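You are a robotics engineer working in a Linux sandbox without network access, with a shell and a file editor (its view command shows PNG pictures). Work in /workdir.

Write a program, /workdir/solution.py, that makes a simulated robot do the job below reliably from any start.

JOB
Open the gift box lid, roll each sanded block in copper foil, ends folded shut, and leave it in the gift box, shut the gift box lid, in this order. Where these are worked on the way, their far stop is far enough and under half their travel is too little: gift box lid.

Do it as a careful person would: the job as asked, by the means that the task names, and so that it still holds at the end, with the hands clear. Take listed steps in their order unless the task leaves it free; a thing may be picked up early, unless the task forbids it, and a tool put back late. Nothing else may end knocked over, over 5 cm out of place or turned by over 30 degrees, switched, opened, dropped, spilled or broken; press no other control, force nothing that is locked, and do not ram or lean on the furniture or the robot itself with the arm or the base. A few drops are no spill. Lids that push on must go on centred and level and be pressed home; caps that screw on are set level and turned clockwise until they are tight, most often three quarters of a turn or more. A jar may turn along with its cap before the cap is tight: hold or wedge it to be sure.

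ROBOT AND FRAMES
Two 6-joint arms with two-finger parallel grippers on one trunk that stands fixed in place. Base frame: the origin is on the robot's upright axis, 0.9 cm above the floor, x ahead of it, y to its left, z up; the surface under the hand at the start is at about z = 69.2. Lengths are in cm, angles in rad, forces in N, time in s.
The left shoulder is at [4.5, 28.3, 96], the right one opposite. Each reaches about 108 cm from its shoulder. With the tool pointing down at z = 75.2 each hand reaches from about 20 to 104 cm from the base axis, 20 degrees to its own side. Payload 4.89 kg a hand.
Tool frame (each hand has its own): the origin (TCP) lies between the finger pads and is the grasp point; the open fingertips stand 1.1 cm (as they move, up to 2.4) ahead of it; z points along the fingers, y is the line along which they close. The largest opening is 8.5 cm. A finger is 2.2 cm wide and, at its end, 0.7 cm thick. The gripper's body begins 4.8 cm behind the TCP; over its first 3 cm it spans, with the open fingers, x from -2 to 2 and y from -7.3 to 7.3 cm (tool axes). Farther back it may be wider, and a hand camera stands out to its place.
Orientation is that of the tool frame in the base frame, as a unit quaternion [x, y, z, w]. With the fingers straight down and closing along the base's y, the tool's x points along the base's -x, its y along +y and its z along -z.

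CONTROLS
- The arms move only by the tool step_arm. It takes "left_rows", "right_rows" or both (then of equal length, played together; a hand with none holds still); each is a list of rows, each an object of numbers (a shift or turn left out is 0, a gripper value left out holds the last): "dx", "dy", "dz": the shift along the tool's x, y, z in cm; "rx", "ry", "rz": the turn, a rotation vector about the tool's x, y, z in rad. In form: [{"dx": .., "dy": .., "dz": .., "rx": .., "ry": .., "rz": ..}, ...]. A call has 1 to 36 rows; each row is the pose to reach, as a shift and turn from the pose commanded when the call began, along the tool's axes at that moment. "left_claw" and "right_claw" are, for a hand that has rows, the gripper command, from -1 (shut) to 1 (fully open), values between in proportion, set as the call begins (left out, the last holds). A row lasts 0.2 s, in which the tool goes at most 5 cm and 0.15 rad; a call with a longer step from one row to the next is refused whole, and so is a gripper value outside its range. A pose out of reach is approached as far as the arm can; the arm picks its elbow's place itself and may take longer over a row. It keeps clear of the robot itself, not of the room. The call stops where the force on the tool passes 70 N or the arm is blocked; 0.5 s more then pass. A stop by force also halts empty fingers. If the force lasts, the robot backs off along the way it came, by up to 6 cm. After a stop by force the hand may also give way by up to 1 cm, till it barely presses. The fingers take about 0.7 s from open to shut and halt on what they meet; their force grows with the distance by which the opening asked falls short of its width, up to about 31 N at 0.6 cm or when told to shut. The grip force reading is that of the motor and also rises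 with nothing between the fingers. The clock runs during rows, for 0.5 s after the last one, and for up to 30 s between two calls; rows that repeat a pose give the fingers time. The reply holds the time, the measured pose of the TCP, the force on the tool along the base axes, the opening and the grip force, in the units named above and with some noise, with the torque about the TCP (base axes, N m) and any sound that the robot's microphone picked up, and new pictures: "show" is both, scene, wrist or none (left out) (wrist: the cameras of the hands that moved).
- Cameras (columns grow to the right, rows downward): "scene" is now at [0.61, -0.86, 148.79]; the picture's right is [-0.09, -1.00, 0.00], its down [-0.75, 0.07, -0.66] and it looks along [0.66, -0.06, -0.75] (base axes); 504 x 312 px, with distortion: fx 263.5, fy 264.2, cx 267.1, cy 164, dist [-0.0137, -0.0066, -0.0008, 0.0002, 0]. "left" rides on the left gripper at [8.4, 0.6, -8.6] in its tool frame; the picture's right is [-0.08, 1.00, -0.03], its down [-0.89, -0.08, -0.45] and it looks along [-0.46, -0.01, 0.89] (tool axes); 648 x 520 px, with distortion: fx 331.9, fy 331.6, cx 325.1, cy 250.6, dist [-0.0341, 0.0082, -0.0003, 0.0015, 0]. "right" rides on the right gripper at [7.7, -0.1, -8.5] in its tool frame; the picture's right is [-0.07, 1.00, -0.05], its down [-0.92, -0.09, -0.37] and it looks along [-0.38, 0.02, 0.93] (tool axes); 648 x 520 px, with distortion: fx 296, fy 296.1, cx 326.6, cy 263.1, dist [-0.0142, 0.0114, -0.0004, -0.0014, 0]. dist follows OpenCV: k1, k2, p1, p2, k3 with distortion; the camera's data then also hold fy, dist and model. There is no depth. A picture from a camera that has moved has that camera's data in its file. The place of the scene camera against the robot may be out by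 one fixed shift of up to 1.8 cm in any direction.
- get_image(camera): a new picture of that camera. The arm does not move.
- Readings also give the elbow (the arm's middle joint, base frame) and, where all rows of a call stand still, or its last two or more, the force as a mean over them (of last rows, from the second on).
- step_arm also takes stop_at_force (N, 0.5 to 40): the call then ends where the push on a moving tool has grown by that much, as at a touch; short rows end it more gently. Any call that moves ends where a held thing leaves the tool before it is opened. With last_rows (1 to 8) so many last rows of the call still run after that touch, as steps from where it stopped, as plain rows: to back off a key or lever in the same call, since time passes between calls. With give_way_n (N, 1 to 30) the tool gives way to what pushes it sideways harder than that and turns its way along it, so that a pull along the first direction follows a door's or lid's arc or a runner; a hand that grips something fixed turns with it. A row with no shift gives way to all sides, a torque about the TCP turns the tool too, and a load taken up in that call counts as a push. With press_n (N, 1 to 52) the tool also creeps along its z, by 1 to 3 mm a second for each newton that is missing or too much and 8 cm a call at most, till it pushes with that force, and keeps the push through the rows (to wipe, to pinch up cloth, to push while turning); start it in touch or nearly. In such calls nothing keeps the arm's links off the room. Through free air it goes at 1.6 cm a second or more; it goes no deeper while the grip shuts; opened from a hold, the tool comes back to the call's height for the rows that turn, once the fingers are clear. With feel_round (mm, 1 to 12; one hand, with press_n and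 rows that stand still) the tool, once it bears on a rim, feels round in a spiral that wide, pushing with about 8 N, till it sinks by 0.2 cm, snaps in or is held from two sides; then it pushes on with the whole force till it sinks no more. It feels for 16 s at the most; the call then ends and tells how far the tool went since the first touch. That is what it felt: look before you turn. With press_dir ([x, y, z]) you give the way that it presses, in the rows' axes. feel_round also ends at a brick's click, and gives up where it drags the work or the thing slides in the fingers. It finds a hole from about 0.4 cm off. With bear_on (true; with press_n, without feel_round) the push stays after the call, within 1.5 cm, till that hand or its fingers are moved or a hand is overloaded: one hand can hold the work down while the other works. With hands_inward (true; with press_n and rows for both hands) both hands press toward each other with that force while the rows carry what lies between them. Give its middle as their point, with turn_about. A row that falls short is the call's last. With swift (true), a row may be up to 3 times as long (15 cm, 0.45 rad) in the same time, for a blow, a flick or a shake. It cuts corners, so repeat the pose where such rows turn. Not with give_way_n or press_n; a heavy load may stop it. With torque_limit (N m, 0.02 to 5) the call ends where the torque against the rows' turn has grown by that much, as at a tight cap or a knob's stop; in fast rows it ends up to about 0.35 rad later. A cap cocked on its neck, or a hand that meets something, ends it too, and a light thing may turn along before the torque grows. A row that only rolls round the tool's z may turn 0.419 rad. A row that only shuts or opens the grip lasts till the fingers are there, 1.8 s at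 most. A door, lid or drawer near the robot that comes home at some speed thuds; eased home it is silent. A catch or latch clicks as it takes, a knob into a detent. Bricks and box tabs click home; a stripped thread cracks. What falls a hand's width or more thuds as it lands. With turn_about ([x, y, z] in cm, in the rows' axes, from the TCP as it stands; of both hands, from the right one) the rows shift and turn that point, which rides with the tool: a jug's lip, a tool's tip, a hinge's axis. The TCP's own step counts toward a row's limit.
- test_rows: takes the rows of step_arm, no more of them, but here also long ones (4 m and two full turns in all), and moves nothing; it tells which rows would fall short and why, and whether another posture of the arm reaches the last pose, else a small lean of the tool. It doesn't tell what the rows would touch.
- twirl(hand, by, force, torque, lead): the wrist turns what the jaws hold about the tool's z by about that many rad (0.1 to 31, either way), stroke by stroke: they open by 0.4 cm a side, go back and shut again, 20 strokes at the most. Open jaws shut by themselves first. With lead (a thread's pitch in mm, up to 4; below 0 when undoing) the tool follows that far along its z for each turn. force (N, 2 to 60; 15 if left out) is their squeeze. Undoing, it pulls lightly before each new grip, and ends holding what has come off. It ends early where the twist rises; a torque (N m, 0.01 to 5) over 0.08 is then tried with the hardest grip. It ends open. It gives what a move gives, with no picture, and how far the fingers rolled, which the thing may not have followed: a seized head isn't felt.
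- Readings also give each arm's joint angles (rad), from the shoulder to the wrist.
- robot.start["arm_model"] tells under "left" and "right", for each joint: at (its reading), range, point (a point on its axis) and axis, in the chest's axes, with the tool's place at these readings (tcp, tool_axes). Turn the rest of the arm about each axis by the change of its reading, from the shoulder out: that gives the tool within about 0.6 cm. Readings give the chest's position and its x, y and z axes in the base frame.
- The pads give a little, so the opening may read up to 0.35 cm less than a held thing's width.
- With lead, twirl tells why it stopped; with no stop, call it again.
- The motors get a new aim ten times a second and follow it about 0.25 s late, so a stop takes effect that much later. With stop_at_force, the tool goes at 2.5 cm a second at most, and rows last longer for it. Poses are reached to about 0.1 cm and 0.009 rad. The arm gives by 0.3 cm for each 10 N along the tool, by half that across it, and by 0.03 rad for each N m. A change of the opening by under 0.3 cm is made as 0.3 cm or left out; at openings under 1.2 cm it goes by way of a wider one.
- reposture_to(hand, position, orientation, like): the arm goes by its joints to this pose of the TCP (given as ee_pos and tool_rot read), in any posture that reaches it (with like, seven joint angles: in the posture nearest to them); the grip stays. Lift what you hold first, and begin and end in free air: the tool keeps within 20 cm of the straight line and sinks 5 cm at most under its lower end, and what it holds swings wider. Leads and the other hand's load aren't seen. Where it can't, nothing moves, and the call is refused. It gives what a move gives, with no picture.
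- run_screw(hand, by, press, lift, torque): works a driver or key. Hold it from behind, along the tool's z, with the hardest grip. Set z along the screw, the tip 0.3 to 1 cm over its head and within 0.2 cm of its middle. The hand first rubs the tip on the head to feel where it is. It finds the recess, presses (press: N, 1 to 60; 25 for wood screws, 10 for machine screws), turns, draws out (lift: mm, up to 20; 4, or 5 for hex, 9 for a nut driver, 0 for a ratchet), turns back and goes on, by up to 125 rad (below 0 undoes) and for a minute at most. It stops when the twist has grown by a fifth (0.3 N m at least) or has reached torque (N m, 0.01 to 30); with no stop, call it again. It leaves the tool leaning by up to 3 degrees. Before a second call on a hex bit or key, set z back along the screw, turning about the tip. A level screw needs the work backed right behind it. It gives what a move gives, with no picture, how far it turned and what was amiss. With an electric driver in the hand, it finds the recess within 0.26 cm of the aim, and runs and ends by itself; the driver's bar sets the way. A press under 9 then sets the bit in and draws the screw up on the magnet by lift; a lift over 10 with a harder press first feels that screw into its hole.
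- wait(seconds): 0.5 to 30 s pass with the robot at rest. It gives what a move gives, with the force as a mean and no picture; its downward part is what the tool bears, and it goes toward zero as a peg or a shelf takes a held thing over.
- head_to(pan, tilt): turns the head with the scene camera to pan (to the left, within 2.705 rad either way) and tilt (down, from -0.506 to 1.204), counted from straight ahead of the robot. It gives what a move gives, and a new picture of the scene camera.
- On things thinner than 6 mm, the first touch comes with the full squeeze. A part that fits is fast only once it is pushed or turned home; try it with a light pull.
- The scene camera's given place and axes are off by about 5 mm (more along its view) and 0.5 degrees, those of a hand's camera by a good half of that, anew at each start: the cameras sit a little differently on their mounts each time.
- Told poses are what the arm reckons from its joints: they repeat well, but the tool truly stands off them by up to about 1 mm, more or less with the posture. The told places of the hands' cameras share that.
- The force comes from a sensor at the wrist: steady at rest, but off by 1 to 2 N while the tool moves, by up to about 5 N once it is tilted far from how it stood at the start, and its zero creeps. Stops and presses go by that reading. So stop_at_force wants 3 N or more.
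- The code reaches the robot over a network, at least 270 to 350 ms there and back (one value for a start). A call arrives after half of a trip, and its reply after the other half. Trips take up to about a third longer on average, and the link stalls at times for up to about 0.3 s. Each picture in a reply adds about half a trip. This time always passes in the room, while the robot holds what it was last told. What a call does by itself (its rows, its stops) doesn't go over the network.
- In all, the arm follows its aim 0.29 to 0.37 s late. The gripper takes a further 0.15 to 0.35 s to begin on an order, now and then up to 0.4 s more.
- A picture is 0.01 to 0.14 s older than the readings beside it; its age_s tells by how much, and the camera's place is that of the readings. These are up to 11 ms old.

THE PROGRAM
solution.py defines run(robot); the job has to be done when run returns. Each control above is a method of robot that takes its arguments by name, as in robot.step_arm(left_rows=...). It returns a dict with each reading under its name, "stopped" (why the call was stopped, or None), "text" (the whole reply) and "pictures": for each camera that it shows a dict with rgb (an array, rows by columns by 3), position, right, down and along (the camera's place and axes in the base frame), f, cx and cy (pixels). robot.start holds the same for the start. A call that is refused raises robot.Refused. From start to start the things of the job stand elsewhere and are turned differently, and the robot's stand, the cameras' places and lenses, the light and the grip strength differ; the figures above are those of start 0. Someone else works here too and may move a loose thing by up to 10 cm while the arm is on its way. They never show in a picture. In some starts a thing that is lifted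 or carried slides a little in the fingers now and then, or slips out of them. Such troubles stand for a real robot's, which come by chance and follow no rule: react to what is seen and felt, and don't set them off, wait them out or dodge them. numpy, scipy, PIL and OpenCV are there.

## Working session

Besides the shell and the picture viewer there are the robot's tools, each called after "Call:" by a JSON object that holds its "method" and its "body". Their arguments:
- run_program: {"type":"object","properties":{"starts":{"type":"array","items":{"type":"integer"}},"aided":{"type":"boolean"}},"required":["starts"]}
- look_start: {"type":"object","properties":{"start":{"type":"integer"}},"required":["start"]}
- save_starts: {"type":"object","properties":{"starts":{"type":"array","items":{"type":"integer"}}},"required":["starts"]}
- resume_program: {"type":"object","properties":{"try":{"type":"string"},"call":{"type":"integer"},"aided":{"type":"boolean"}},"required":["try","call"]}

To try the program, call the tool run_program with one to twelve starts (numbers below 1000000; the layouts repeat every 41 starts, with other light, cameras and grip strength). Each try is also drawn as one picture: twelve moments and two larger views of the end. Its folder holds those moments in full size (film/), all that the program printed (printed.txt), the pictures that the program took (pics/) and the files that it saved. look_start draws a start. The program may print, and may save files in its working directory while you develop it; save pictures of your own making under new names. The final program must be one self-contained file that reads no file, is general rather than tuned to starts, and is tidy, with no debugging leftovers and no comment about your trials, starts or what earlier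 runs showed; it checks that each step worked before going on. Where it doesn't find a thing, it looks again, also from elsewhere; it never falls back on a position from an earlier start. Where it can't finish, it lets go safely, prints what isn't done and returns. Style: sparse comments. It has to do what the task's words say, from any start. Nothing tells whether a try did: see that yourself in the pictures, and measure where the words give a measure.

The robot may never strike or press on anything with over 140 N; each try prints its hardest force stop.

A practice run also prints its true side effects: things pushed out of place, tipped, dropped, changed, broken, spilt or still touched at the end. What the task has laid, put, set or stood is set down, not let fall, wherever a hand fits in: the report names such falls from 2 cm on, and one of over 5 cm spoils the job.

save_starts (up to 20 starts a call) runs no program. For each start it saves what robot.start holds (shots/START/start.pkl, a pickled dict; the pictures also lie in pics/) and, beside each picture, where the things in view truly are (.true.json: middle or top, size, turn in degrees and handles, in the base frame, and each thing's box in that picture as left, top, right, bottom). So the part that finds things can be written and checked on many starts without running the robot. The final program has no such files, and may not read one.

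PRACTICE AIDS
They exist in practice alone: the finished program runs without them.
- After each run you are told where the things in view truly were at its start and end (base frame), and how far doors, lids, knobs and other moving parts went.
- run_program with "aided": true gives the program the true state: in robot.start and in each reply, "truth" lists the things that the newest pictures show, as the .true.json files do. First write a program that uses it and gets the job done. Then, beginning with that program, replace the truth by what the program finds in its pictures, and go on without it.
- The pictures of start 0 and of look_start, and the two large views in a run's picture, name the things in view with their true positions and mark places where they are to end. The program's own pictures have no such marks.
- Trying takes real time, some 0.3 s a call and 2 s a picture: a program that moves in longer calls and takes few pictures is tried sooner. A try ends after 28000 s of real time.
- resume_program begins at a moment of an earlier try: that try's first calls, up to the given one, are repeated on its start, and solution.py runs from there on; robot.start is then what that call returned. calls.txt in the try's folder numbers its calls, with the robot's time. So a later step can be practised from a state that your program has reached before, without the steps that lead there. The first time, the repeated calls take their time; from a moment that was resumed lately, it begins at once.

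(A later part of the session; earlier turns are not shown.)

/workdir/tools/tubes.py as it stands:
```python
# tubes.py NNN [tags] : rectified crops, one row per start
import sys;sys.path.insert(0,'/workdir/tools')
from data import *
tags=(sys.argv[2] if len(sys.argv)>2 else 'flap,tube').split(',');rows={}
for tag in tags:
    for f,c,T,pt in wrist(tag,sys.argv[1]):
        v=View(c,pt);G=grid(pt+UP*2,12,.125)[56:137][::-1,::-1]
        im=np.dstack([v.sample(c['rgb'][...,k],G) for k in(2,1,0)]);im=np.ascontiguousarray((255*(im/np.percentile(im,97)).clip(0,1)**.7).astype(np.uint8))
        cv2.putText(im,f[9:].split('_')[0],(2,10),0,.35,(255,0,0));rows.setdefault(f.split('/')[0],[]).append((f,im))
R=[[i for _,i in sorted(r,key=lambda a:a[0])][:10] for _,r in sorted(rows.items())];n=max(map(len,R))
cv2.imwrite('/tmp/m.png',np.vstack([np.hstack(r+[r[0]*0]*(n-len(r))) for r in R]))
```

```bash
cd /workdir; cat runs/084_start30/printed.txt | tail -80; ls runs/084_start30; cat dev/t_depth3.py
```

```text
calls.txt
film
film.png
log.txt
pics
printed.txt
s01_cal.pkl
s01_cal.png
s02_cal.pkl
s02_cal.png
s03_cal.pkl
s03_cal.png
s04_cal.pkl
s04_cal.png
s05_cal.pkl
s05_cal.png
s06_cal.pkl
s06_cal.png
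s07_sheet.pkl
s07_sheet.png
s08_sheet.pkl
s08_sheet.png
s09_block.pkl
s09_block.png
s10_block.pkl
s10_block.png
s11_box.pkl
s11_box.png
s12_box.pkl
s12_box.png
s13_sheet.pkl
s13_sheet.png
s14_block.pkl
s14_block.png
s15_sheet.pkl
s15_sheet.png
s16_block.pkl
s16_block.png
s17_flap.pkl
s17_flap.png
s18_tube.pkl
s18_tube.png
s19_tube.pkl
s19_tube.png
solution.py
# logs how the block sits in the carrier's fingers after each call of the roll
_st2=Rig.step;NC=[0]
def step(s,parts,grips,options):
    r=_st2(s,parts,grips,options)
    c=s.carrier
    if c:
        NC[0]+=1
        for cam in(c.name,s.other(c).name):
            B=[t for t in truth(s.robot.get_image(camera=cam),'sanded block') if np.linalg.norm(t['centre']-c.pose.p)<7]
            if B: break
        for t in B[:1]:
            o=c.pose.to_own(t['centre']);a=np.degrees(np.arctan2(-c.pose.R[:,2]@ROLL[0].frame.R[:,0],-c.pose.R[2,2]))+90*ROLL[0].quarters+90*(c is not ROLL[0].holder)
            log(f"SEE {NC[0]-1}: d{tip(c.opening)-o[2]:.2f} y{o[1]:.1f} t{t['tilt']-abs(wrapped(a,360)):.0f} a{np.degrees(wrapped(np.radians(t['yaw']-90)-ROLL[0].frame.yaw,np.pi)):.0f} w{c.opening} g{c.squeeze:.0f}",t['size'] if NC[0]==1 else '')
    return r
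Rig.step=step;ROLL=[]
_ri=Roll.__init__
def _r(s,*a): _ri(s,*a);ROLL[:]=[s]
Roll.__init__=_r
def _run(robot):
    rig=Rig(robot);eye=Eye(rig)
    sheets,blocks,box=eye.survey();jobs=wrap_order(rig,sheets,blocks,eye.top)
    place=work_place(rig,box.pose,jobs,eye.top)
    if box.distance(place.p)>1 or abs(wrapped(place.yaw-box.pose.yaw,np.pi))>.3:
        carry_box(rig,box.pose,level(place.p,box.pose.yaw+wrapped(place.yaw-box.pose.yaw,np.pi)));box=eye.find_box(place)
    sheet,block,_=jobs[0]
    parcel=roll_in(rig,eye,sheet,block,np.vstack([t.outline() for t in(box,*jobs[1][:2])]))
    eye.find_foil(loose_parcels(box,0),parcel)
_st3=Rig.step
def step(s,parts,grips,options):
    if not(s.carrier and NC[0]==6): return _st3(s,parts,grips,options)
    for a,b in((0,7),(7,10),(10,16),(16,20),(20,24)): r=_st3(s,{k:p[a:b] for k,p in parts.items()},grips,options)
    return r
Rig.step=step
```

```bash
cd /workdir; cat runs/084_start30/log.txt | cut -c1-260 | tail -120
```

```text
52 [0] picture
see block16l   
53 [124] raise_flap L8 p[56.98 9.3 71.16] f[0 0 -0] w8.48 g0
54 [126] raise_flap L10 p[56.93 9.33 70.43] f[0 -0 1] w8.48 g0 touch8
55 [128] raise_flap L5 p[58.23 9.21 70.45] f[-1 0 -1] w8.48 g0
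56 [136] raise_flap R28 p[73.47 7.83 72.49] f[0 -1 0] w0.0 g26
57 [138] raise_flap R10 p[73.46 7.76 72.07] f[-1 -0 1] w0.0 g26 touch8
58 [140] raise_flap R1 p[73.46 7.75 72.06] f[-0 -1 3] w0.0 g26
59 [147] raise_flap L30 p[61.87 8.88 77.27] f[0 -0 -0] w8.48 g0
60 [149] raise_flap L5 p[61.88 8.94 79.21] f[-0 -0 -0] w8.48 g0 R5 p[72.17 -6.14 84 ] f[-0 -0 -0] w0.0 g25
61 [155] look L24 p[60.74 9.02 87.42] f[0 -0 -0] w8.48 g0 R24 p[60.02 -21.99 86.39] f[-0 -1 -0] w0.0 g26
62 [0] picture
SEE flap 0.0
63 [159] pinch L14 p[65.14 11.26 75.03] f[0 0 -0] w8.01 g0
64 [162] pinch L7 p[65.13 11.21 72.01] f[-0 -0 0] w8.01 g0
65 [164] clasp L1 p[65.13 11.21 72.03] f[0 -1 -0] w2.84 g14
66 [167] take L7 p[59.7 11.71 72.18] f[0 -0 -0] w2.84 g14
67 [0] take
SEE 0: d0.60 y0.0 t-0 a0 w2.84 g14 [13.0, 2.8, 1.7]
68 [173] smooth_flap L22 p[62.07 11.54 73.89] f[0 -2 -1] w2.84 g14 R22 p[59.06 9.78 77.51] f[-2 -2 1] w8.48 g0
69 [0] smooth_flap
SEE 1: d0.54 y0.1 t1 a0 w2.84 g14 
70 [176] smooth_flap R9 p[61.96 9.49 74.46] f[-3 -0 2] w8.52 g0
71 [0] smooth_flap
SEE 2: d0.55 y0.1 t1 a0 w2.84 g14 
72 [180] smooth_flap R10 p[56.52 9.94 80.5 ] f[-1 -2 0] w8.48 g0
73 [0] smooth_flap
SEE 3: d0.55 y0.1 t1 a0 w2.84 g14 
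74 [185] hand_over L20 p[62.06 11.53 73.88] f[1 -2 -2] w2.84 g13 R20 p[59.78 6.51 73.33] f[-1 -2 1] w4.79 g0
75 [0] hand_over
SEE 4: d0.55 y0.1 t1 a0 w2.84 g13 
76 [188] clasp R1 p[59.82 6.51 73.24] f[-3 -2 1] w1.89 g14
77 [0] clasp
SEE 5: d0.62 y0.1 t0 a0 w2.84 g13 
78 [192] hand_over L7 p[65.15 14.26 76.79] f[1 -2 -1] w4.17 g0
79 [0] hand_over
SEE 6: d1.75 y-0.0 t-0 a0 w1.84 g13 
80 [194] hand_over L3 p[66.68 23.16 77.37] f[1 -2 -1] w4.17 g0
81 [0] hand_over
SEE 7: d1.64 y0.0 t-0 a0 w1.84 g13 
RAISE the rows must be a list of 1 to 36 entries
82 [198] withdraw L9 p[68.79 22.92 89.46] f[1 -2 -2] w5.36 g0
83 [200] withdraw R4 p[59.82 6.51 72.08] f[-2 -2 2] w1.84 g14 touch4
84 [203] withdraw R12 p[57.68 6.7 89.43] f[-2 -2 1] w3.04 g0
85 [209] look L23 p[62.43 8.86 87.47] f[0 -0 -0] w8.52 g0 R23 p[57.75 -22 86.38] f[-0 -0 0] w3.04 g0
86 [0] picture
SEE tube18l off1.9 [12.4 19.4] ERR[-3.1 22.7 -0.4]
87 [214] pinch L18 p[60.51 8.81 75.08] f[-0 0 0] w8.04 g0
88 [217] pinch L6 p[60.53 8.8 72.25] f[-0 0 3] w8.07 g1
89 [219] clasp L1 p[60.51 8.79 72.07] f[0 0 -0] w2.48 g0
90 [220] clasp L1 p[60.51 8.79 72.07] f[-0 -0 -0] w2.12 g0
91 [222] clasp L1 p[60.51 8.79 72.07] f[-0 0 -0] w1.84 g0
92 [224] clasp L1 p[60.51 8.79 72.07] f[-0 0 -0] w1.8 g9
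93 [227] release L6 p[60.49 8.9 81.09] f[-0 0 -0] w3.2 g0
94 [229] pinch L6 p[61.11 13.27 75.13] f[-0 0 0] w8.04 g0
95 [231] pinch L7 p[61.02 13.26 72.11] f[-0 -0 -0] w8.04 g0
96 [237] clasp L1 p[61.01 13.26 72.1 ] f[-0 -0 -0] w2.52 g0
97 [243] clasp L1 p[61.01 13.26 72.1 ] f[-0 -0 -0] w2.12 g0
98 [245] clasp L1 p[61.01 13.26 72.1 ] f[-0 -0 -0] w1.84 g0
99 [246] clasp L1 p[61.01 13.26 72.1 ] f[0 -0 -0] w1.8 g9
100 [249] release L6 p[60.99 13.25 81.09] f[-0 -0 -0] w3.2 g0
101 [253] pinch L15 p[60.01 28.4 82.33] f[0 -1 -1] w3.2 g0 R15 p[59.93 4.36 75.04] f[-0 -0 -0] w8.04 g0
102 [256] pinch R6 p[59.93 4.35 72.16] f[-0 -0 -0] w8.04 g0
103 [262] clasp R1 p[59.93 4.35 72.16] f[0 -0 -0] w2.48 g0
104 [268] clasp R1 p[59.93 4.35 72.16] f[0 -0 -0] w2.19 g0
105 [269] clasp R1 p[59.93 4.35 72.16] f[0 0 -0] w1.8 g2
106 [271] clasp R1 p[59.93 4.35 72.16] f[-0 -0 0] w1.8 g9
107 [274] release R6 p[59.93 4.33 81.09] f[0 0 0] w3.2 g0
108 [277] pinch L11 p[60.85 11.41 75.21] f[-0 -0 0] w8.07 g0 R11 p[59.97 -22.01 82.51] f[0 0 0] w3.2 g0
109 [280] pinch L7 p[60.83 11.34 72.11] f[-0 -0 -0] w8.07 g0
110 [281] clasp L1 p[60.83 11.34 72.12] f[-0 -0 -0] w2.52 g0
111 [283] clasp L1 p[60.83 11.34 72.12] f[-0 -0 -0] w2.24 g0
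112 [285] clasp L1 p[60.83 11.34 72.12] f[-0 -0 -0] w1.84 g1
113 [287] clasp L1 p[60.83 11.34 72.12] f[-0 -0 -0] w1.8 g8
114 [289] take L3 p[59.69 11.73 72.21] f[0 -0 -0] w1.8 g8
115 [0] take
SEE 8: d1.03 y0.1 t-0 a-1 w1.8 g8 
116 [295] smooth_flap L22 p[61.75 11.52 73.6 ] f[0 -2 -1] w1.77 g8 R22 p[59.74 9.73 77.47] f[-2 -1 1] w8.52 g0
117 [0] smooth_flap
SEE 9: d1.09 y0.1 t-90 a0 w1.77 g8 
118 [298] smooth_flap R9 p[62.71 9.48 74.6 ] f[-4 -1 2] w8.52 g0
119 [0] smooth_flap
SEE 10: d1.06 y0.1 t-91 a0 w1.77 g8 
120 [302] smooth_flap R10 p[57.22 9.95 80.64] f[-2 -1 1] w8.52 g0
121 [0] smooth_flap
SEE 11: d1.09 y0.1 t-90 a0 w1.77 g9 
122 [307] hand_over L20 p[61.75 11.51 73.61] f[1 -2 -1] w1.77 g8 R20 p[59.24 6.61 73.96] f[-2 -2 1] w5.8 g0
123 [0] hand_over
SEE 12: d1.08 y0.1 t-90 a0 w1.77 g8 
124 [310] clasp R1 p[59.21 6.61 73.88] f[-2 -2 1] w2.96 g18
125 [0] clasp
SEE 13: d1.14 y0.0 t-90 a0 w1.77 g8 
126 [314] hand_over L10 p[66.38 23.18 77.17] f[1 -2 -2] w3.08 g0
127 [0] hand_over
SEE 14: d0.71 y0.0 t-90 a0 w2.96 g17 
128 [321] hand_over L24 p[59.85 11.72 72.85] f[-3 -0 5] w4.79 g0 R24 p[61.55 6.31 73 ] f[2 2 -2] w2.96 g18
129 [0] hand_over
SEE 15: d0.55 y-0.0 t-91 a1 w2.96 g18 
130 [324] clasp L1 p[59.95 11.69 72.66] f[-1 2 0] w1.89 g17
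131 [0] clasp
SEE 16: d0.59 y-0.1 t-90 a0 w2.96 g17 
132 [328] hand_over R10 p[63.92 -5.95 76.48] f[2 2 -2] w4.17 g0
133 [0] hand_over
SEE 17: d1.15 y-0.1 t-90 a0 w1.89 g17 
134 [334] hand_over L21 p[61.77 11.48 72.57] f[1 -2 -1] w1.89 g16 R21 p[59.19 6.56 73.14] f[-3 -2 3] w5.88 g0
135 [0] hand_over
SEE 18: d0.69 y0.0 t88 a-2 w1.89 g16 
136 [337] clasp R1 p[59.13 6.57 72.98] f[-4 -2 1] w2.99 g20
137 [0] clasp
SEE 19: d0.92 y-0.0 t89 a1 w1.89 g16 
138 [341] hand_over L10 p[66.43 23.27 76.21] f[1 -2 -2] w3.08 g0
139 [0] hand_over
SEE 20: d0.56 y-0.0 t89 a0 w2.96 g20 
140 [344] turn_to R7 p[59.22 6.52 72.23] f[-0 -0 0] w2.96 g20
141 [0] turn_to
SEE 21: d0.74 y-0.0 t178 a0 w2.96 g20 
142 [347] release R6 p[59.21 6.52 81.21] f[-0 -0 0] w4.35 g0
143 [354] look L25 p[59.42 9.15 87.39] f[0 -0 -0] w8.48 g0 R25 p[59.16 -21.99 86.36] f[-1 -0 1] w4.35 g0
144 [0] picture
SEE tube19l  [ 3.9 18.8] ERR[ 0.2  1.6 -0. ]
```

```bash
cd /workdir; cat src/d_wrap.py
```

```text
# ---------------------------------------------------------------- wrapping
# Sheet and parcel frames: x is the way the block rolls, y runs along the block.

FLAP = 4.2       # foil left before the block
SPAN = 2.6       # each hand's distance from the middle of the block while rolling


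def seat(sheet, width=2.6):
    return sheet.pose * Pose(X * (FLAP + (width - sheet.size[0]) / 2))


def across_grip(width, side, lean=0.0, along=0.0):
    """A grip across something that lies on the table, in its own frame."""
    return Pose((0, side * along, 0.3 + PAD[0] * abs(np.sin(lean))), leaning(side, lean)).back(tip(width))


def holds(arm, width):
    return arm.loaded and -0.35 < arm.opening - width < 0.75


def roll_grip(arm, centre, angle, size, back=0.0, out=0.0):
    width, height = size
    pose = Pose(centre + Y * arm.side * (SPAN + out), leaning(arm.side, 0, angle))
    return pose.back(tip(width) - height / 2 + 0.2 + back)


def roll_plan(rig, frame):
    """How far to pull the block back and to skew the hands' swing, after the room this leaves."""
    best = None
    for pull, bias in ((0, 0), (2, 0), (4, 0), (5.5, 0), (5.5, -0.1), (5.5, -0.2)):
        place = frame * Pose(-X * pull)
        far, near = (min(arm.room(place * roll_grip(arm, (1.2, 0, 3), angle + bias, (2.6, 1.8), *offsets))
                         for arm in rig.arms for offsets in extremes)
                     for angle, extremes in ((QUARTER / 2, [(2.8, 0)]), (-QUARTER / 2, [(1, 0), (5, 12)])))
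        option = min(far, near, 17 - abs(place.p[1]), 30 * (0.32 - abs(place.yaw))), pull, bias
        best = max(best or option, option)
        if far > min(near, 1):
            break
    return best


def station(rig, sheet, obstacles, top):
    """The nearest free place for the sheet where both hands can roll, after its cost."""
    half = sheet.size[:2] / 2
    yaw = np.clip(sheet.pose.yaw, -0.27, 0.27)
    shifts = sorted(itertools.product(range(0, 27, 2), range(-28, 29, 2)), key=np.linalg.norm)
    best = np.inf, sheet.pose
    for shift in shifts:
        cost = 0.1 * np.linalg.norm(shift) + any(shift)
        if cost >= best[0]:
            break
        moved = Thing(level(sheet.pose.to_base((*shift, 0)), yaw), sheet.size)
        room, _, bias = roll_plan(rig, seat(moved))
        free = min(outside(obstacles, sheet.pose.toward(moved.pose, s), -half, half) for s in steps(0, 1, 5))
        cost += (2 * max(0, 0.5 + 0.5 * any(shift) - room) - 6 * bias + 2 * max(0, 1 - free)
                 + 2 * max(0, -inside(moved.outline(), top)))
        if cost < best[0]:
            best = cost, moved.pose
    return best


def wrap_order(rig, sheets, blocks, top):
    """Pairs sheets with blocks, in the order that leaves each pair the most room."""
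    options = []
    for order in itertools.product(itertools.permutations(sheets), itertools.permutations(blocks)):
        pairs, jobs, total = list(zip(*order)), [], 0
        for done, (sheet, block) in enumerate(pairs, 1):
            later = [thing.outline() for pair in pairs[done:] for thing in pair]
            cost, place = station(rig, sheet, np.vstack([np.zeros(3), *later]), top)
            total += cost + 0.05 * np.linalg.norm(block.pose.p - sheet.pose.p)
            jobs.append((sheet, block, place))
        options.append((total, jobs))
    return min(options, key=lambda option: option[0])[1]


def transfer_plan(rig, thing, goal):
    """The hand that carries a block or parcel to the goal, with its poses at both ends."""
    options = []
    for arm, side, lean, yaw in itertools.product(rig.arms, (1, -1), (0, 0.3, -0.3, 0.6, -0.6), (0, np.pi)):
        grip = across_grip(thing.size[0], side, lean)
        first, last = thing.pose * grip, goal * level((0, 0, 0), yaw) * grip
        room = arm.room(first, last, first + UP * 9, last + UP * 9)
        handy = 0.01 * arm.side * (first.p[1] + last.p[1] + 3 * last.R[1, 0])
        options.append((min(room, 2) - abs(lean) + handy, arm, first, last))
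    return max(options, key=lambda option: option[0])[1:]


def pick_up(arm, pose, width):
    for spare in (2.6, 1.0):
        arm.travel(pose + UP * 3.5, CLEAR if spare > 1 else 0, grip=width + spare)
        arm.move(pose, speed=0.5, stop_at_force=8)
        if arm.pose.p[2] < pose.p[2] + 0.4:
            arm.move(pose)
            arm.clasp(width - 0.2)
            break
    gripped = arm.loaded and abs(arm.opening - width) < 0.9
    if not gripped:
        arm.move(3, grip=width + 1.5)
    arm.move(arm.goal + UP * 1.5, arm.goal + UP * 4)
    return gripped and arm.loaded


def set_down(arm, pose):
    """Tells whether the load was still in the hand when it got there."""
    arm.travel(pose + UP * 6, 9)
    if arm.loaded:
        arm.move(pose + UP * 0.05, speed=0.5, stop_at_force=8)
    held = arm.loaded
    arm.move(3, arm.goal + UP * 1.5, arm.goal + UP * 8, grip=arm.opening + 1)
    return held


def transfer(rig, thing, goal):
    arm, first, last = transfer_plan(rig, thing, goal)
    return pick_up(arm, first, thing.size[0]) and set_down(arm, last)


def seated(block, sheet):
    off = seat(sheet, block.size[0]).inverse() * block.pose
    return abs(off.p[0]) < 0.5 and abs(off.p[1]) < 0.5 and abs(wrapped(off.yaw, np.pi)) < 0.05


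def slide_sheet(rig, sheet, place):
    """Drags the sheet, with its block, under two fingertips."""
    arm = rig.nearer(sheet.pose.p)
    fingers = Pose((3.3, 0, tip(6)), leaning(arm.side, 0))
    arm.travel(sheet.pose * fingers + UP * 0.7, grip=6)
    arm.touch(-UP, 1.4)
    arm.move(4, place * sheet.pose.inverse() * arm.goal, speed=1.0, press_n=9)
    arm.ease_off()


def raise_flap(rig, arm, sheet, block):
    """Lifts the near edge with the open fingers' sides and lays it over the block."""
    helper = rig.other(arm)
    width, _, height = block.size
    shoved = sheet.pose.R[:, 0] * 0.5
    edge = sheet.pose * Pose(-X * sheet.size[0] / 2) + shoved
    frame = level(block.pose.p + shoved, edge.yaw)
    flap = edge.to_own(frame.p)[0] - width / 2

    def fork(x, z):
        return edge * Pose((x, 0, z), turn(Y, -0.055 * max(0, x - 1))) * Pose((-PAD[0], 0, tip(WIDE)), aim(-UP, -X))

    arm.travel(fork(-1.3, 0.6), grip=WIDE)
    arm.touch(-UP, 1.2)
    edge.p[2] = frame.p[2] = arm.pose.p[2] - tip(WIDE)
    arm.move(fork(-1.3, 0.02), fork(0, 0.02), speed=0.4)

    pin = edge * fingertip(X * 14.2, leaning(arm.side, -0.45))
    aside = edge.R[:, 1] * helper.side
    helper.move(*helper.route(pin + (UP + aside) * 6), pin + UP * 0.5, grip=0)
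    helper.touch(-UP, 1.1, 4)
    helper.move(helper.goal + UP * -0.12)

    radius = flap - 1
    arc = [(0.2 + 0.25 * a + radius * (1 - np.cos(a)), radius * np.sin(a) + 0.02) for a in np.linspace(0, 1.7, 16)]
    x, z = arc[-1]
    arc += [(x + (flap + 1.6 - x) * np.sin(a), height + 0.9 + (z - height - 0.9) * np.cos(a))
            for a in steps(0, QUARTER, 7)]
    x, z = arc[-1]
    arm.move(*(fork(*point) for point in (*arc, (x - 2, z + 1.2), (x - 2, 7))), speed=0.9)
    rig.move({helper: [pin + UP * 2, pin + UP * 12 + aside * 14], arm: [2, fork(x - 2, 9)]})
    return frame


class Roll:
    """A block that is turned hand over hand, so that it winds up its sheet."""

    def __init__(self, rig, frame, block):
        _, pull, self.bias = roll_plan(rig, frame)
        self.rig, self.frame, self.block = rig, frame * Pose(-X * pull), block
        self.holder = rig.nearer(frame.p)
        self.quarters = 0
        self.deeper = dict.fromkeys(rig.arms, 0.0)

    @property
    def size(self):
        return np.roll(self.block.size[[0, 2]], self.quarters)

    def grip(self, arm, centre, angle, back=0.0, out=0.0):
        size = np.roll(self.size, arm is not self.holder)
        return self.frame * roll_grip(arm, centre, angle, size, back - self.deeper[arm], out)

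    def wind(self, place, quarters):
        """Takes the block at this place, where about so many quarter turns are done, and completes the turn."""
        self.take(place, quarters)
        self.turn_to(4)
        self.release(self.holder)
        return Thing(self.frame, (self.size[0] + 0.2, self.block.size[1], self.size[1] + 0.2))

    def pinch(self, arm, place, along):
        """Closes in from far apart, which lays the foil against the block."""
        grip = across_grip(self.block.size[0], arm.side, along=along)
        arm.travel(place * grip + UP * 3, 9, grip=8)
        if arm.move(place * grip, speed=0.5, stop_at_force=20) and arm.pose.distance(place * grip) > 0.7:
            raise Trouble("a finger lands on the block")
        arm.clasp(self.size.max())
        return grip

    def release(self, arm):
        self.rig.carrier = None
        arm.move(3, arm.goal + UP * 2, arm.goal + UP * 9, grip=arm.opening + 1.4)

    def gather(self, place):
        """Draws loose foil back to the block, from the middle outward."""
        for arm, along in ((self.holder, 0), (self.holder, 4.5), (self.rig.other(self.holder), 4.5)):
            self.pinch(arm, place, along)
            self.release(arm)

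    def take(self, place, quarters):
        """Grips the block and draws it to where it is rolled. Its width tells which face is up."""
        arm = self.holder
        grip, self.deeper[arm] = self.pinch(arm, place, SPAN), 0.0
        odd = int(np.argmin(abs(self.block.size[[0, 2]] + 0.1 - arm.opening)))
        self.quarters = odd + 2 * round((min(quarters, 3.5) - odd) / 2)
        self.check(arm, self.size[0])
        if place.distance(self.frame) > 0.1:
            arm.move(place * grip + UP * 0.2, self.frame * grip + UP * 0.2, speed=1.0)

    def check(self, arm, width):
        if not holds(arm, width):
            raise Trouble("the block is not in the hand")
        self.rig.carrier = arm

    def turn_to(self, quarters):
        """Between two hand-overs the block dips to the table, which creases the foil."""
        first, last = self.bias - QUARTER / 2, self.bias + QUARTER / 2
        way = []
        while self.quarters < quarters:
            early, fresh = self.quarters < 2, not way
            low, high = UP * (self.size[1] / 2 + 0.35), np.array([1.2, 0, 3.4 if early else 2.5])
            way += self.sweep(low, high, last)[1:]
            if early and fresh:
                self.smooth_flap(way, self.frame * Pose(high, turn(Y, first)))
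                way = []
            self.hand_over(way, high, first, last)
            low = UP * (self.size[1] / 2 + 0.35)
            if early:
                way = [self.grip(self.holder, high, angle) for angle in steps(first, 0, 7)]
                way += [self.grip(self.holder, low + (high - low) * s, 0) for s in (0.6, 0.25, 0)]
            else:
                way = self.sweep(low, high, first)[::-1]
        self.holder.move(*way)
        self.check(self.holder, self.size[0])

    def sweep(self, low, high, angle):
        return [self.grip(self.holder, low + (high - low) * np.sin(QUARTER * s), angle * s)
                for s in np.linspace(0, 1, 7)]

    def smooth_flap(self, way, held):
        """The free hand's fingers pass either side of the holding ones and wipe the flap onto the block."""
        arm = self.rig.other(self.holder)
        width, height = self.size

        def fork(back, out=0.0, gap=0.25):
            point = height / 2 + gap + PAD[0], arm.side * (out - 0.6), width / 2 + back + tip(WIDE)
            return held * Pose(point, aim(-UP, -X))

        nearing = [*arm.route(fork(5, 16), 0), fork(5, 8), fork(5, 3), fork(5), fork(2)]
        self.rig.move({self.holder: way, arm: nearing}, {arm: WIDE})
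        arm.move(fork(-2.2), speed=0.5, stop_at_force=20)
        arm.move(arm.goal + held.R @ (0.35, 0, 1.2), fork(6, 0, 0.6), speed=0.9)

    def hand_over(self, way, centre, first, last):
        giver, taker = self.holder, self.rig.other(self.holder)
        width, height = self.size
        # The block next comes to lie on its grooved face, so the finger there has to reach well across the groove.
        self.deeper[taker] = 0.4 if self.quarters == 0 else 0.0
        if way:
            ready = [self.grip(taker, centre + UP * 2, 0, 5, 14), self.grip(taker, centre, first, 5, 12)]
        else:
            ready = taker.route(self.grip(taker, centre, first, 6, 8), 0)
        ready = taker.rows(ready, 4)
        nearing = [self.grip(taker, centre, first, *offsets)
                   for offsets in ((5, 8), (5, 4), (5, 1), (4.5, 0), (3.5, 0), (2.3, 0), (1.1, 0), (0, 0))]
        self.rig.move({giver: way, taker: [*ready, max(0, len(way) - len(ready)), *nearing]}, {taker: height + 3})
        self.check(giver, width)
        taker.clasp(height)
        self.check(taker, height)
        leaving = [self.grip(giver, centre, last, *offsets)
                   for offsets in ((1, 0), (2.5, 0), (4, 3), (5, 7.5), (5, 12))]
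        giver.move(4, *leaving, grip=width + 1.3)
        self.check(taker, height)
        self.holder = taker
        self.quarters += 1


def shut_end(rig, eye, arm, parcel):
    """One hand folds its end, closer and closer while wood shows there, and the other holds the block."""
    holder, width = rig.other(arm), parcel.size[0]
    pose = parcel.pose * across_grip(width, holder.side, 0.6, 1.5)
    holder.travel(pose.back(5), 9, grip=width + 2.6)
    holder.move(pose, speed=0.5, stop_at_force=15)
    if holder.pose.distance(pose) < 1:
        holder.clasp(width - 0.2)
    if not holds(holder, width):
        raise Trouble("the parcel is not in the hand")
    for *fold, allowed in ((0.5, 0.5, 1.0, 0.05), (0.35, 1.0, 0.55, 0.15), (0.4, width - 1, 0.5, 1)):
        fold_end(arm, parcel, *fold)
        bare = eye.bare_end(arm, parcel)
        if bare < allowed:
            break
    arm.move(arm.goal + UP * 5)
    holder.move(3, pose.back(2), pose.back(8), grip=holder.opening + 1.5)
    return bare


def fold_end(arm, parcel, wipe_gap, wipe_width, pinch_gap):
    """Wipes the top of the open tube down, pinches its sides in and pushes them flat."""
    def fingers(gap, z, opening=0.0):
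        point = 0, arm.side * (end + gap + PAD[0]), z + tip(opening)
        return parcel.pose * Pose(point, leaning(arm.side, 0))

    for end in parcel.size[1] / 2 + np.array([0, 0.6, 1.2]):
        arm.move(*arm.route(fingers(wipe_gap, 3.8), 9), grip=wipe_width)
        arm.move(fingers(wipe_gap, 0.35), speed=0.5, stop_at_force=15)
        if arm.pose.p[2] < fingers(0, 1.5).p[2]:
            break
    else:
        raise Trouble("the end of the block is not found")
    arm.move(fingers(1, 0.6), fingers(2.8, 1), fingers(3.8, 1.2))
    arm.move(grip=7.5)
    arm.move(fingers(2.9, 0.1, 7.5), fingers(pinch_gap, 0.1, 7.5), speed=1)
    arm.move(fingers(pinch_gap, 0.1), speed=0.25, grip=parcel.size[0] - 0.6)
    arm.move(grip=0.35)
    arm.move(fingers(3.4, 0.3), 2, grip=0.7)
    arm.move(fingers(0.4, 0.2), speed=0.5, stop_at_force=6)
    arm.move(fingers(1.3, 0.2), fingers(1.9, 0.5), fingers(3.4, 1.5))


def slot(box, number):
    """Where a parcel is set down in the box: the first at the back, tilted to keep the hand off the wall."""
    x, tilt = ((3.0, -0.2), (-2.7, 0.1))[number % 2]
    return box * Pose((x, 0, 0.26 + 1.4 * abs(tilt)), turn(Y, tilt))
```

```bash
cd /workdir; cat src/a_motion.py src/e_main.py
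```

```text
"""Opens the gift box, rolls each block in a sheet of foil, packs it and shuts the box."""
import contextlib
import itertools

import cv2
import numpy as np
from scipy import ndimage
from scipy.optimize import minimize
from scipy.spatial.transform import Rotation

X, Y, UP = np.eye(3)
QUARTER = np.pi / 2
WIDE = 8.5
PAD = np.array([1.1, 0.5])  # half section of the shut fingertips
CLEAR = 13.0                # travel height over the table


class Trouble(Exception):
    """A step did not work."""


# ---------------------------------------------------------------- geometry

def unit(v):
    return np.asarray(v, float) / np.linalg.norm(v)


def turn(axis, angle):
    return Rotation.from_rotvec(np.asarray(axis, float) * angle).as_matrix()


def wrapped(angle, period=2 * np.pi):
    return (angle + period / 2) % period - period / 2


def heading(v):
    return np.arctan2(v[1], v[0])


def steps(first, last, count):
    return np.linspace(first, last, count + 1)[1:]


class Pose:
    def __init__(self, p=(0, 0, 0), R=np.eye(3)):
        self.p, self.R = np.array(p, float), R

    def __mul__(self, other):
        return Pose(self.p + self.R @ other.p, self.R @ other.R)

    def __add__(self, shift):
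        return Pose(self.p + shift, self.R)

    def inverse(self):
        return Pose(-self.p @ self.R, self.R.T)

    def to_base(self, points):
        return np.asarray(points) @ self.R.T + self.p

    def to_own(self, points):
        return (np.asarray(points) - self.p) @ self.R

    def back(self, distance):
        return self + self.R[:, 2] * -distance

    def toward(self, other, share):
        twist = Rotation.from_matrix(self.R.T @ other.R).as_rotvec()
        return Pose(self.p + (other.p - self.p) * share, self.R @ turn(twist, share))

    def distance(self, other):
        return np.linalg.norm(self.p - other.p) + 10 * Rotation.from_matrix(self.R.T @ other.R).magnitude()

    @property
    def yaw(self):
        return heading(self.R[:, 0])


def level(p, yaw):
    return Pose(p, turn(UP, yaw))


def aim(along, camera):
    """Tool axes with the fingers along one direction and the camera toward another."""
    z = unit(along)
    x = unit(camera - z * (camera @ z))
    return np.column_stack([x, np.cross(z, x), z])


def leaning(side, outward, forward=0.0):
    """Tool axes with the camera toward +-y, tilted out to that side and then forward."""
    return turn(Y, forward) @ aim(-UP - Y * side * np.tan(outward), Y * side)


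def tip(opening=0.0):
    """How far the fingertips stand ahead of the TCP."""
    return np.sqrt(5.75 ** 2 - (opening / 2 - 0.55) ** 2) - 3.3


def fingertip(point, R, facing=-UP):
    """Pose in which the shut fingertips meet a surface at this point."""
    corner = PAD * np.clip(20 * (facing @ R)[:2], -1, 1)
    return Pose(point - R @ [*corner, tip()], R)


def outside(points, pose, low, high):
    """Least level distance of points from a rectangle, negative within it."""
    own = pose.to_own(points)[..., :2]
    over = np.maximum(np.subtract(low, own), own - high)
    return (np.linalg.norm(np.maximum(over, 0), axis=-1) + np.minimum(over.max(-1), 0)).min()


def inside(points, polygon):
    """Least level distance of points from a polygon's rim, negative outside it."""
    return min(cv2.pointPolygonTest(np.float32(polygon), (float(x), float(y)), True) for x, y, _ in points)


# ---------------------------------------------------------------- arms

class Arm:
    def __init__(self, rig, name, side):
        self.rig, self.name, self.side = rig, name, side
        start = rig.robot.start
        model = start["arm_model"][name]
        joints, across = np.array(model["point"]), unit(model["axis"][1])
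        links = np.linalg.norm(np.cross(np.diff(joints[[1, 3, 4]], axis=0), across), axis=1)
        hand = model["tcp"] - joints[5]
        self.shoulder = joints[0] + start["chest position"]
        self.offset = (joints[5] - joints[0]) @ across
        self.length = links.sum()
        self.wrist = abs(hand @ model["axis"][5])
        self.hand = hand @ model["tool_axes"][2]
        self.read(start)
        self.goal, self.grip = self.pose, WIDE

    def read(self, reply):
        axes = Rotation.from_quat(reply[self.name + "_tool_rot"]).as_matrix()
        self.pose = Pose(reply[self.name + "_ee_pos"], axes)
        self.force = np.array(reply[self.name + "_force"])
        self.opening = reply[self.name + "_gripper_width"]
        self.squeeze = reply[self.name + "_grip_force"]
        self.loaded = self.squeeze > 2 and self.opening > 1.2

    def posture(self, pose):
        """Wrist roll at this pose, and the least room left to any limit (about cm)."""
        centre = pose.back(self.hand).p - self.shoulder
        swing = heading(centre) - np.arcsin(np.clip(self.offset / np.hypot(*centre[:2]), -1, 1))
        across = np.array([-np.sin(swing), np.cos(swing), 0])
        link = np.cross(pose.R[:, 2], across)
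        forearm_end = centre - unit(link) * self.wrist - across * self.offset
        roll = np.arctan2(link @ pose.R[:, 1], -link @ pose.R[:, 0])
        height = min(centre[2], forearm_end[2]) + self.shoulder[2] - self.rig.table
        off_body = min(np.hypot(*centre[:2]) - 27, max(forearm_end[0] - 15, forearm_end[2] + 7))
        return roll, min(self.length - 0.5 - np.linalg.norm(forearm_end), 2 * (height - 7.5), off_body,
                         30 * (3.0 - abs(roll)), 30 * (np.linalg.norm(link) - 0.3))

    def room(self, *poses):
        return min(self.posture(pose)[1] for pose in poses)

    def swing(self, first, last):
        """Poses from one to another that keep the wrist roll within its range."""
        roll = self.posture(last)[0] - self.posture(first)[0]
        unrolled = last * level((0, 0, 0), -roll)
        return [first.toward(unrolled, s) * level((0, 0, 0), roll * s) for s in steps(0, 1, 4)]

    def above(self, pose, height):
        """The pose raised to a height over the table, or as near to it as the arm gets."""
        rise = max(0, self.rig.table + height - pose.p[2])
        while rise > 2 and self.room(pose + UP * rise) < min(0, self.room(pose)):
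            rise -= 2
        return pose + UP * rise

    def route(self, target, height=CLEAR):
        """Up, across at a safe height and more slowly down to the target."""
        first, last = self.above(self.goal, height), self.above(target, height)
        sinking = steps(0, 1, int(last.distance(target) / 3) + 1)
        return [first, *self.swing(first, last), *(last.toward(target, s) for s in sinking)]

    def rows(self, way, speed):
        """Splits a way into rows. A number in it stands for so many rows at rest."""
        poses = [self.goal]
        for target in way:
            last = poses[-1]
            if isinstance(target, int):
                poses += [last] * target
                continue
            angle = Rotation.from_matrix(last.R.T @ target.R).magnitude()
            count = int(np.ceil(max(np.linalg.norm(target.p - last.p) / speed, angle / 0.14) - 1e-3))
            poses += [last.toward(target, s) for s in steps(0, 1, count)]
        return poses[1:] or poses

    def move(self, *way, grip=None, **options):
        return self.rig.move({self: way}, {self: grip}, **options)

    def travel(self, target, height=CLEAR, grip=None):
        """Goes to the target while the other arm makes way."""
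        other = self.rig.other(self)
        ways = {self: self.route(target, height)}
        limit = max(other.side * pose.p[1] for pose in (target, target.back(self.hand))) + 24
        nearest = min(other.side * pose.p[1] for pose in (other.goal, other.goal.back(self.hand)))
        if nearest < limit - 1:
            spot = np.clip(other.goal.p[0], 48, 60), other.side * max(limit, 22), self.rig.table + height + 4
            ways[other] = other.route(Pose(spot, leaning(other.side, 0)), height)
            ways[self].insert(1, min(int((limit - nearest) / 3), 8))
        self.rig.move(ways, {self: grip})

    def touch(self, direction, depth, force=3.0):
        """Creeps along a direction and tells whether something was met."""
        return bool(self.move(self.goal + direction * depth, speed=0.12, stop_at_force=force))

    def clasp(self, width):
        """Closes bit by bit till it holds lightly, since foil does not bear a hard grip."""
        for grip in np.arange(width - 0.3, 0.9, -0.32):
            self.move(grip=grip)
            if self.squeeze > 6:
                break

    def press(self, force):
        self.move(8, press_n=force, bear_on=True, press_dir=(-UP @ self.goal.R).tolist())

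    def ease_off(self):
        self.move(self.goal + UP * 6, speed=0.8)
        self.goal = self.pose


class Rig:
    def __init__(self, robot):
        self.robot = robot
        self.table = 69.5  # rough, till it has been felt
        self.clicks = 0
        self.carrier = None  # a hand whose loss of its load ends any move
        self.arms = self.left, self.right = Arm(self, "left", 1), Arm(self, "right", -1)

    def other(self, arm):
        return self.right if arm is self.left else self.left

    def nearer(self, point):
        return self.left if point[1] > 0 else self.right

    def move(self, ways, grips=None, speed=4.5, **options):
        """Plays the arms' ways together. Returns the reason of a stop that was asked for."""
        poses = {arm: arm.rows(way, speed) for arm, way in ways.items()}
        count = max(map(len, poses.values()))
        poses = {arm: way + way[-1:] * (count - len(way)) for arm, way in poses.items()}
        done = halts = 0
        while done < count:
            parts = {arm: way[done:done + 36] for arm, way in poses.items()}
            stopped = self.step(parts, grips or {}, options)
            if self.carrier and not self.carrier.loaded:
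                raise Trouble("the block has slipped out")
            if not stopped:
                done += 36
            elif "left the tool" in stopped and halts < 4:
                # Foil that slips off a finger ends the call too; the grip is checked later on.
                halts += 1
                done += int(np.argmin(sum(np.array([pose.distance(arm.goal) for pose in part])
                                          for arm, part in parts.items())))
                self.move({arm: [way[done]] for arm, way in poses.items()}, grips, speed)
            elif "stop_at_force" in options and "limit" not in stopped:
                return stopped
            else:
                raise Trouble(stopped)
        return None

    def step(self, parts, grips, options):
        call = dict(options)
        for arm, part in parts.items():
            own = [arm.goal.inverse() * pose for pose in part]
            values = [[*pose.p, *Rotation.from_matrix(pose.R).as_rotvec()] for pose in own]
            call[arm.name + "_rows"] = [dict(zip(("dx", "dy", "dz", "rx", "ry", "rz"), map(float, row)))
                                        for row in values]
            if grips.get(arm) is not None:
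                arm.grip = grips[arm]
                call[arm.name + "_claw"] = float(np.clip(2 * arm.grip / WIDE - 1, -1, 1))
        try:
            reply = self.robot.step_arm(**call)
        except self.robot.Refused as refusal:
            raise Trouble(str(refusal)) from refusal
        for arm in self.arms:
            arm.read(reply)
        self.clicks += "click" in reply["text"]
        short = [arm for arm, part in parts.items()
                 if arm.name + " hand out of reach" in reply["text"] and arm.pose.distance(part[-1]) > 1.5]
        for arm, part in parts.items():
            # Rows are relative, so the reckoned goal is drawn to the reading after each long free move.
            free = arm.goal.distance(part[-1]) > 5 and np.linalg.norm(arm.force) < 7
            arm.goal = part[-1].toward(arm.pose, 1 if reply["stopped"] or arm in short else 0.7 * free)
        if short and not reply["stopped"]:
            raise Trouble("a pose is out of reach")
        return reply["stopped"]

    def both(self, way_of, grip=None, **options):
        return self.move({arm: way_of(arm) for arm in self.arms}, dict.fromkeys(self.arms, grip), **options)

    def withdraw(self):
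        """Sets down what the hands hold, lets go and lifts them clear."""
        self.carrier = None
        for arm in self.arms:
            with contextlib.suppress(Trouble):
                if arm.loaded:
                    arm.move(arm.goal + UP * (self.table + tip() - arm.goal.p[2]), speed=0.4, stop_at_force=6)
            with contextlib.suppress(Trouble):
                free = arm.goal.back(3)
                arm.move(3, free, arm.above(free, 20), speed=2.5, grip=arm.opening + 1.2 * (0.1 < arm.opening < 4.5))


# ---------------------------------------------------------------- the job

def near(pose, goal, distance, angle):
    return np.hypot(*(pose.p - goal.p)[:2]) < distance and abs(wrapped(pose.yaw - goal.yaw)) < angle


@contextlib.contextmanager
def attempt(rig):
    """A step whose outcome is looked at afterwards, whatever went wrong in it."""
    try:
        yield
    except Trouble:
        rig.withdraw()


def open_box(rig, eye, box, place):
    for _ in range(7):
        with attempt(rig):
            if box.state in TIPPED:
                ahead = box.pose.to_own(place.p)[0]
                lay_down(rig, box.pose * Pose(X * ahead), ahead + HALF[0] + HEEL, box.state[0])
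            elif not near(box.pose, place, 1.2, 0.13):
                carry_box(rig, box.pose, place)
            elif box.state != OPEN:
                open_lid(rig, box.pose)
        box = eye.find_box(place, box.pose)
        if box.state == OPEN and near(box.pose, place, 4, 0.35):
            return box
    raise Trouble("the lid does not open")


def make_ready(rig, eye, sheet, block, obstacles):
    """Lays the block on the sheet, and the sheet where it can be rolled."""
    slides, expected = 0, block.pose
    for _ in range(10):
        sheet = eye.find_sheet(sheet)
        block = eye.find_block(expected, block.pose)
        expected = block.pose
        _, place = station(rig, sheet, obstacles, eye.top)
        with attempt(rig):
            if not seated(block, sheet):
                if transfer(rig, block, seat(sheet, block.size[0])):
                    expected = seat(sheet)
            elif slides < 2 and not near(sheet.pose, place, 1.2 + slides, 0.05):
                slides += 1
                slide_sheet(rig, sheet, place)
                sheet = Thing(place, sheet.size)
                expected = seat(sheet)
            else:
                return sheet, block
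    raise Trouble("a block does not lie right on its sheet")


def start_roll(rig, eye, sheet, block, obstacles):
    for _ in range(3):
        sheet, block = make_ready(rig, eye, sheet, block, obstacles)
        frame = None
        with attempt(rig):
            frame = raise_flap(rig, rig.nearer(sheet.pose.p), sheet, block)
        if frame and eye.foil_at(frame * Pose(-X * (block.size[0] / 2 + 2.8)), (1.2, 16, 0)) < 0.5:
            return frame, block
    raise Trouble("the edge of a sheet does not come up")


def roll_in(rig, eye, sheet, block, obstacles):
    place, block = start_roll(rig, eye, sheet, block, obstacles)
    roll, quarters = Roll(rig, place, block), 0
    for _ in range(5):
        with attempt(rig):
            return roll.wind(place, quarters)
        place, quarters = roll.frame, roll.quarters
        with attempt(rig):
            # After a slip, the foil's outline shows about where the block lies and how much is still to be wound.
            seen = eye.find(View.rolls, [place.to_base(X * 3)])
            place = seen.pose * Pose(X * min(2.4 - seen.size[0] / 2, 0))
            quarters = (sheet.size[0] - FLAP - seen.size[0]) / roll.size.mean()
            roll.gather(place)
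    raise Trouble("a block cannot be rolled")


def loose_parcels(box, packed):
    """Picks out the parcels in a view that are not among those packed so far."""
    slots = [slot(box.pose, number).p for number in range(packed)]
    return lambda view: [seen for seen in view.parcels() if all(seen.distance(point) > 2 for point in slots)]


def shut_ends(rig, eye, parcel, loose):
    def gapes(arm):
        beyond = parcel.pose * Pose(Y * arm.side * (parcel.size[1] / 2 + 1.6))
        return eye.foil_at(beyond, (parcel.size[0], 1, 1)) > 0.7

    for tries_left in (3, 2, 1, 0):
        seen = eye.find_foil(loose, parcel)
        # Foil can lie askew round the block, so only a large shift means that the block has moved.
        if not near(seen.pose, parcel.pose, 1.8, 0.17):
            parcel.pose = seen.pose
        ends = rig.arms if tries_left == 3 else list(filter(gapes, rig.arms))
        if not ends:
            return
        if not tries_left:
            raise Trouble("an end of the foil stays open")
        for arm in ends:
            with attempt(rig):
                if shut_end(rig, eye, arm, parcel) > 0.25:
                    print("Some wood still shows at one end of a parcel.")


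def pack(rig, eye, parcel, box, number):
    empty = box = eye.find_box(box.pose)
    for _ in range(4):
        arrived = False
        with attempt(rig):
            arrived = transfer(rig, parcel, slot(box.pose, number))
        box = eye.find_box(box.pose)
        within = box.filled > empty.filled + 0.06
        if arrived and within:
            break
        try:
            parcel.pose = eye.find(loose_parcels(box, number), [parcel.pose.p, box.pose.p]).pose
        except Trouble:
            break
    if not within:
        raise Trouble("a parcel is not in the box")
    return box


def shut_box(rig, eye, box):
    front = box.pose.R[:, 0]
    for _ in range(6):
        pose = box.pose * level((0, 0, 0), np.pi * (box.pose.R[:, 0] @ front < 0))
        lowered, clicked = box.state != OPEN, False
        with attempt(rig):
            if lowered:
                clicked = press_lid(rig, pose)
            else:
                lower_lid(rig, pose)
        box = eye.find_box(pose)
        if lowered and box.state == SHUT or clicked and box.state == AJAR:
            return
    raise Trouble("the lid does not shut")


def run(robot):
    rig = Rig(robot)
    eye = Eye(rig)
    left_to_do = ["open the lid", "wrap the blocks and put them in the box", "shut the lid"]
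    try:
        sheets, blocks, box = eye.survey()
        jobs = wrap_order(rig, sheets, blocks, eye.top)
        box = open_box(rig, eye, box, work_place(rig, box.pose, jobs, eye.top))
        left_to_do.pop(0)
        for number, (sheet, block, _) in enumerate(jobs):
            others = [box, *(thing for job in jobs[number + 1:] for thing in job[:2])]
            parcel = roll_in(rig, eye, sheet, block, np.vstack([thing.outline() for thing in others]))
            shut_ends(rig, eye, parcel, loose_parcels(box, number))
            box = pack(rig, eye, parcel, box, number)
        left_to_do.pop(0)
        shut_box(rig, eye, box)
    except (Trouble, robot.Refused, ValueError, IndexError, cv2.error) as trouble:
        print(f"Stopped: {trouble}. Not done: {'; '.join(left_to_do)}.")
    finally:
        rig.withdraw()
```

```bash
cd /workdir; for s in 4920 4929 2060 50 43 45 91 10 24 33 15; do echo -n "$s: "; grep -E '^SEE [0-9]+:' runs/084_start$s/log.txt | awk '{printf "%s%s ", $2, $3}'; echo; done; python3 tools/tubes.py 084 tube
```

```text
4920: 0:d0.64 1:d0.64 2:d0.65 3:d0.64 4:d0.70 5:d1.33 6:d1.33 7:d1.33 8:d1.25 9:d1.22 10:d1.21 11:d1.20 12:d0.69 13:d0.76 14:d0.86 15:d0.98 16:d1.18 17:d1.21 18:d0.68 19:d0.99 
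4929: 0:d0.67 1:d0.69 2:d0.69 3:d0.69 4:d0.76 5:d1.55 6:d1.46 7:d1.41 8:d1.33 9:d1.28 10:d1.27 11:d1.51 12:d0.64 13:d0.51 14:d0.57 15:d1.24 16:d1.26 17:d1.25 18:d0.59 19:d0.68 
2060: 0:d0.51 1:d0.50 2:d0.50 3:d0.50 4:d0.65 5:d1.58 6:d1.66 7:d1.62 8:d1.72 9:d1.70 10:d1.69 11:d1.75 12:d0.72 13:d0.54 14:d0.68 15:d1.20 16:d1.17 17:d1.28 18:d0.69 19:d0.83 
50: 0:d0.66 1:d0.62 2:d0.67 3:d0.67 4:d0.63 5:d1.51 6:d1.39 7:d1.32 8:d1.20 9:d1.20 10:d1.21 11:d1.31 12:d0.68 13:d0.69 14:d0.80 15:d1.33 16:d1.14 17:d1.15 18:d0.66 19:d0.65 
43: 0:d0.71 1:d0.64 2:d0.70 3:d0.70 4:d0.56 5:d1.45 6:d1.41 7:d1.40 8:d1.35 9:d1.41 10:d1.40 11:d1.41 12:d0.61 13:d0.48 14:d0.62 15:d1.06 16:d0.88 17:d1.01 18:d0.58 19:d0.59 
45: 0:d0.64 1:d0.63 2:d0.65 3:d0.64 4:d0.79 5:d1.54 6:d1.50 7:d1.57 8:d1.61 9:d1.60 10:d1.60 11:d1.64 12:d0.76 13:d0.43 14:d0.51 15:d1.02 16:d1.04 17:d1.08 18:d0.55 19:d0.68 
91: 0:d0.66 1:d0.66 2:d0.66 3:d0.66 4:d0.71 5:d1.54 6:d1.43 7:d1.39 8:d1.37 9:d1.38 10:d1.37 11:d1.48 12:d0.61 13:d0.26 14:d0.58 15:d1.32 16:d1.38 17:d1.32 18:d0.46 19:d0.54 
10: 0:d0.63 1:d0.62 2:d0.62 3:d0.62 4:d0.69 5:d1.54 6:d1.48 7:d1.47 8:d1.41 9:d1.40 10:d1.39 11:d1.49 12:d0.70 13:d0.53 14:d0.95 15:d1.20 16:d1.25 17:d1.25 18:d0.76 19:d0.83 
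24: 0:d0.61 1:d0.60 2:d0.60 3:d0.60 4:d0.68 5:d1.38 6:d1.36 7:d1.38 8:d1.27 9:d1.25 10:d1.27 11:d1.24 12:d0.65 13:d0.29 14:d0.59 15:d1.02 16:d1.06 17:d1.06 18:d0.52 19:d0.60 
33: 0:d0.59 1:d0.57 2:d0.57 3:d0.58 4:d0.63 5:d1.43 6:d1.33 7:d1.34 8:d1.27 9:d1.29 10:d1.28 11:d1.25 12:d0.95 13:d0.93 14:d0.81 15:d0.98 16:d1.18 17:d1.12 18:d0.66 19:d0.78 
15: 0:d0.56 1:d0.48 2:d0.48 3:d0.47 4:d0.70 5:d1.29 6:d1.26 7:d1.27 8:d1.12 9:d1.11 10:d1.11 11:d1.20 12:d0.65 13:d0.59 14:d0.73 15:d1.16 16:d1.09 17:d1.05 18:d0.80 19:d0.72 
```

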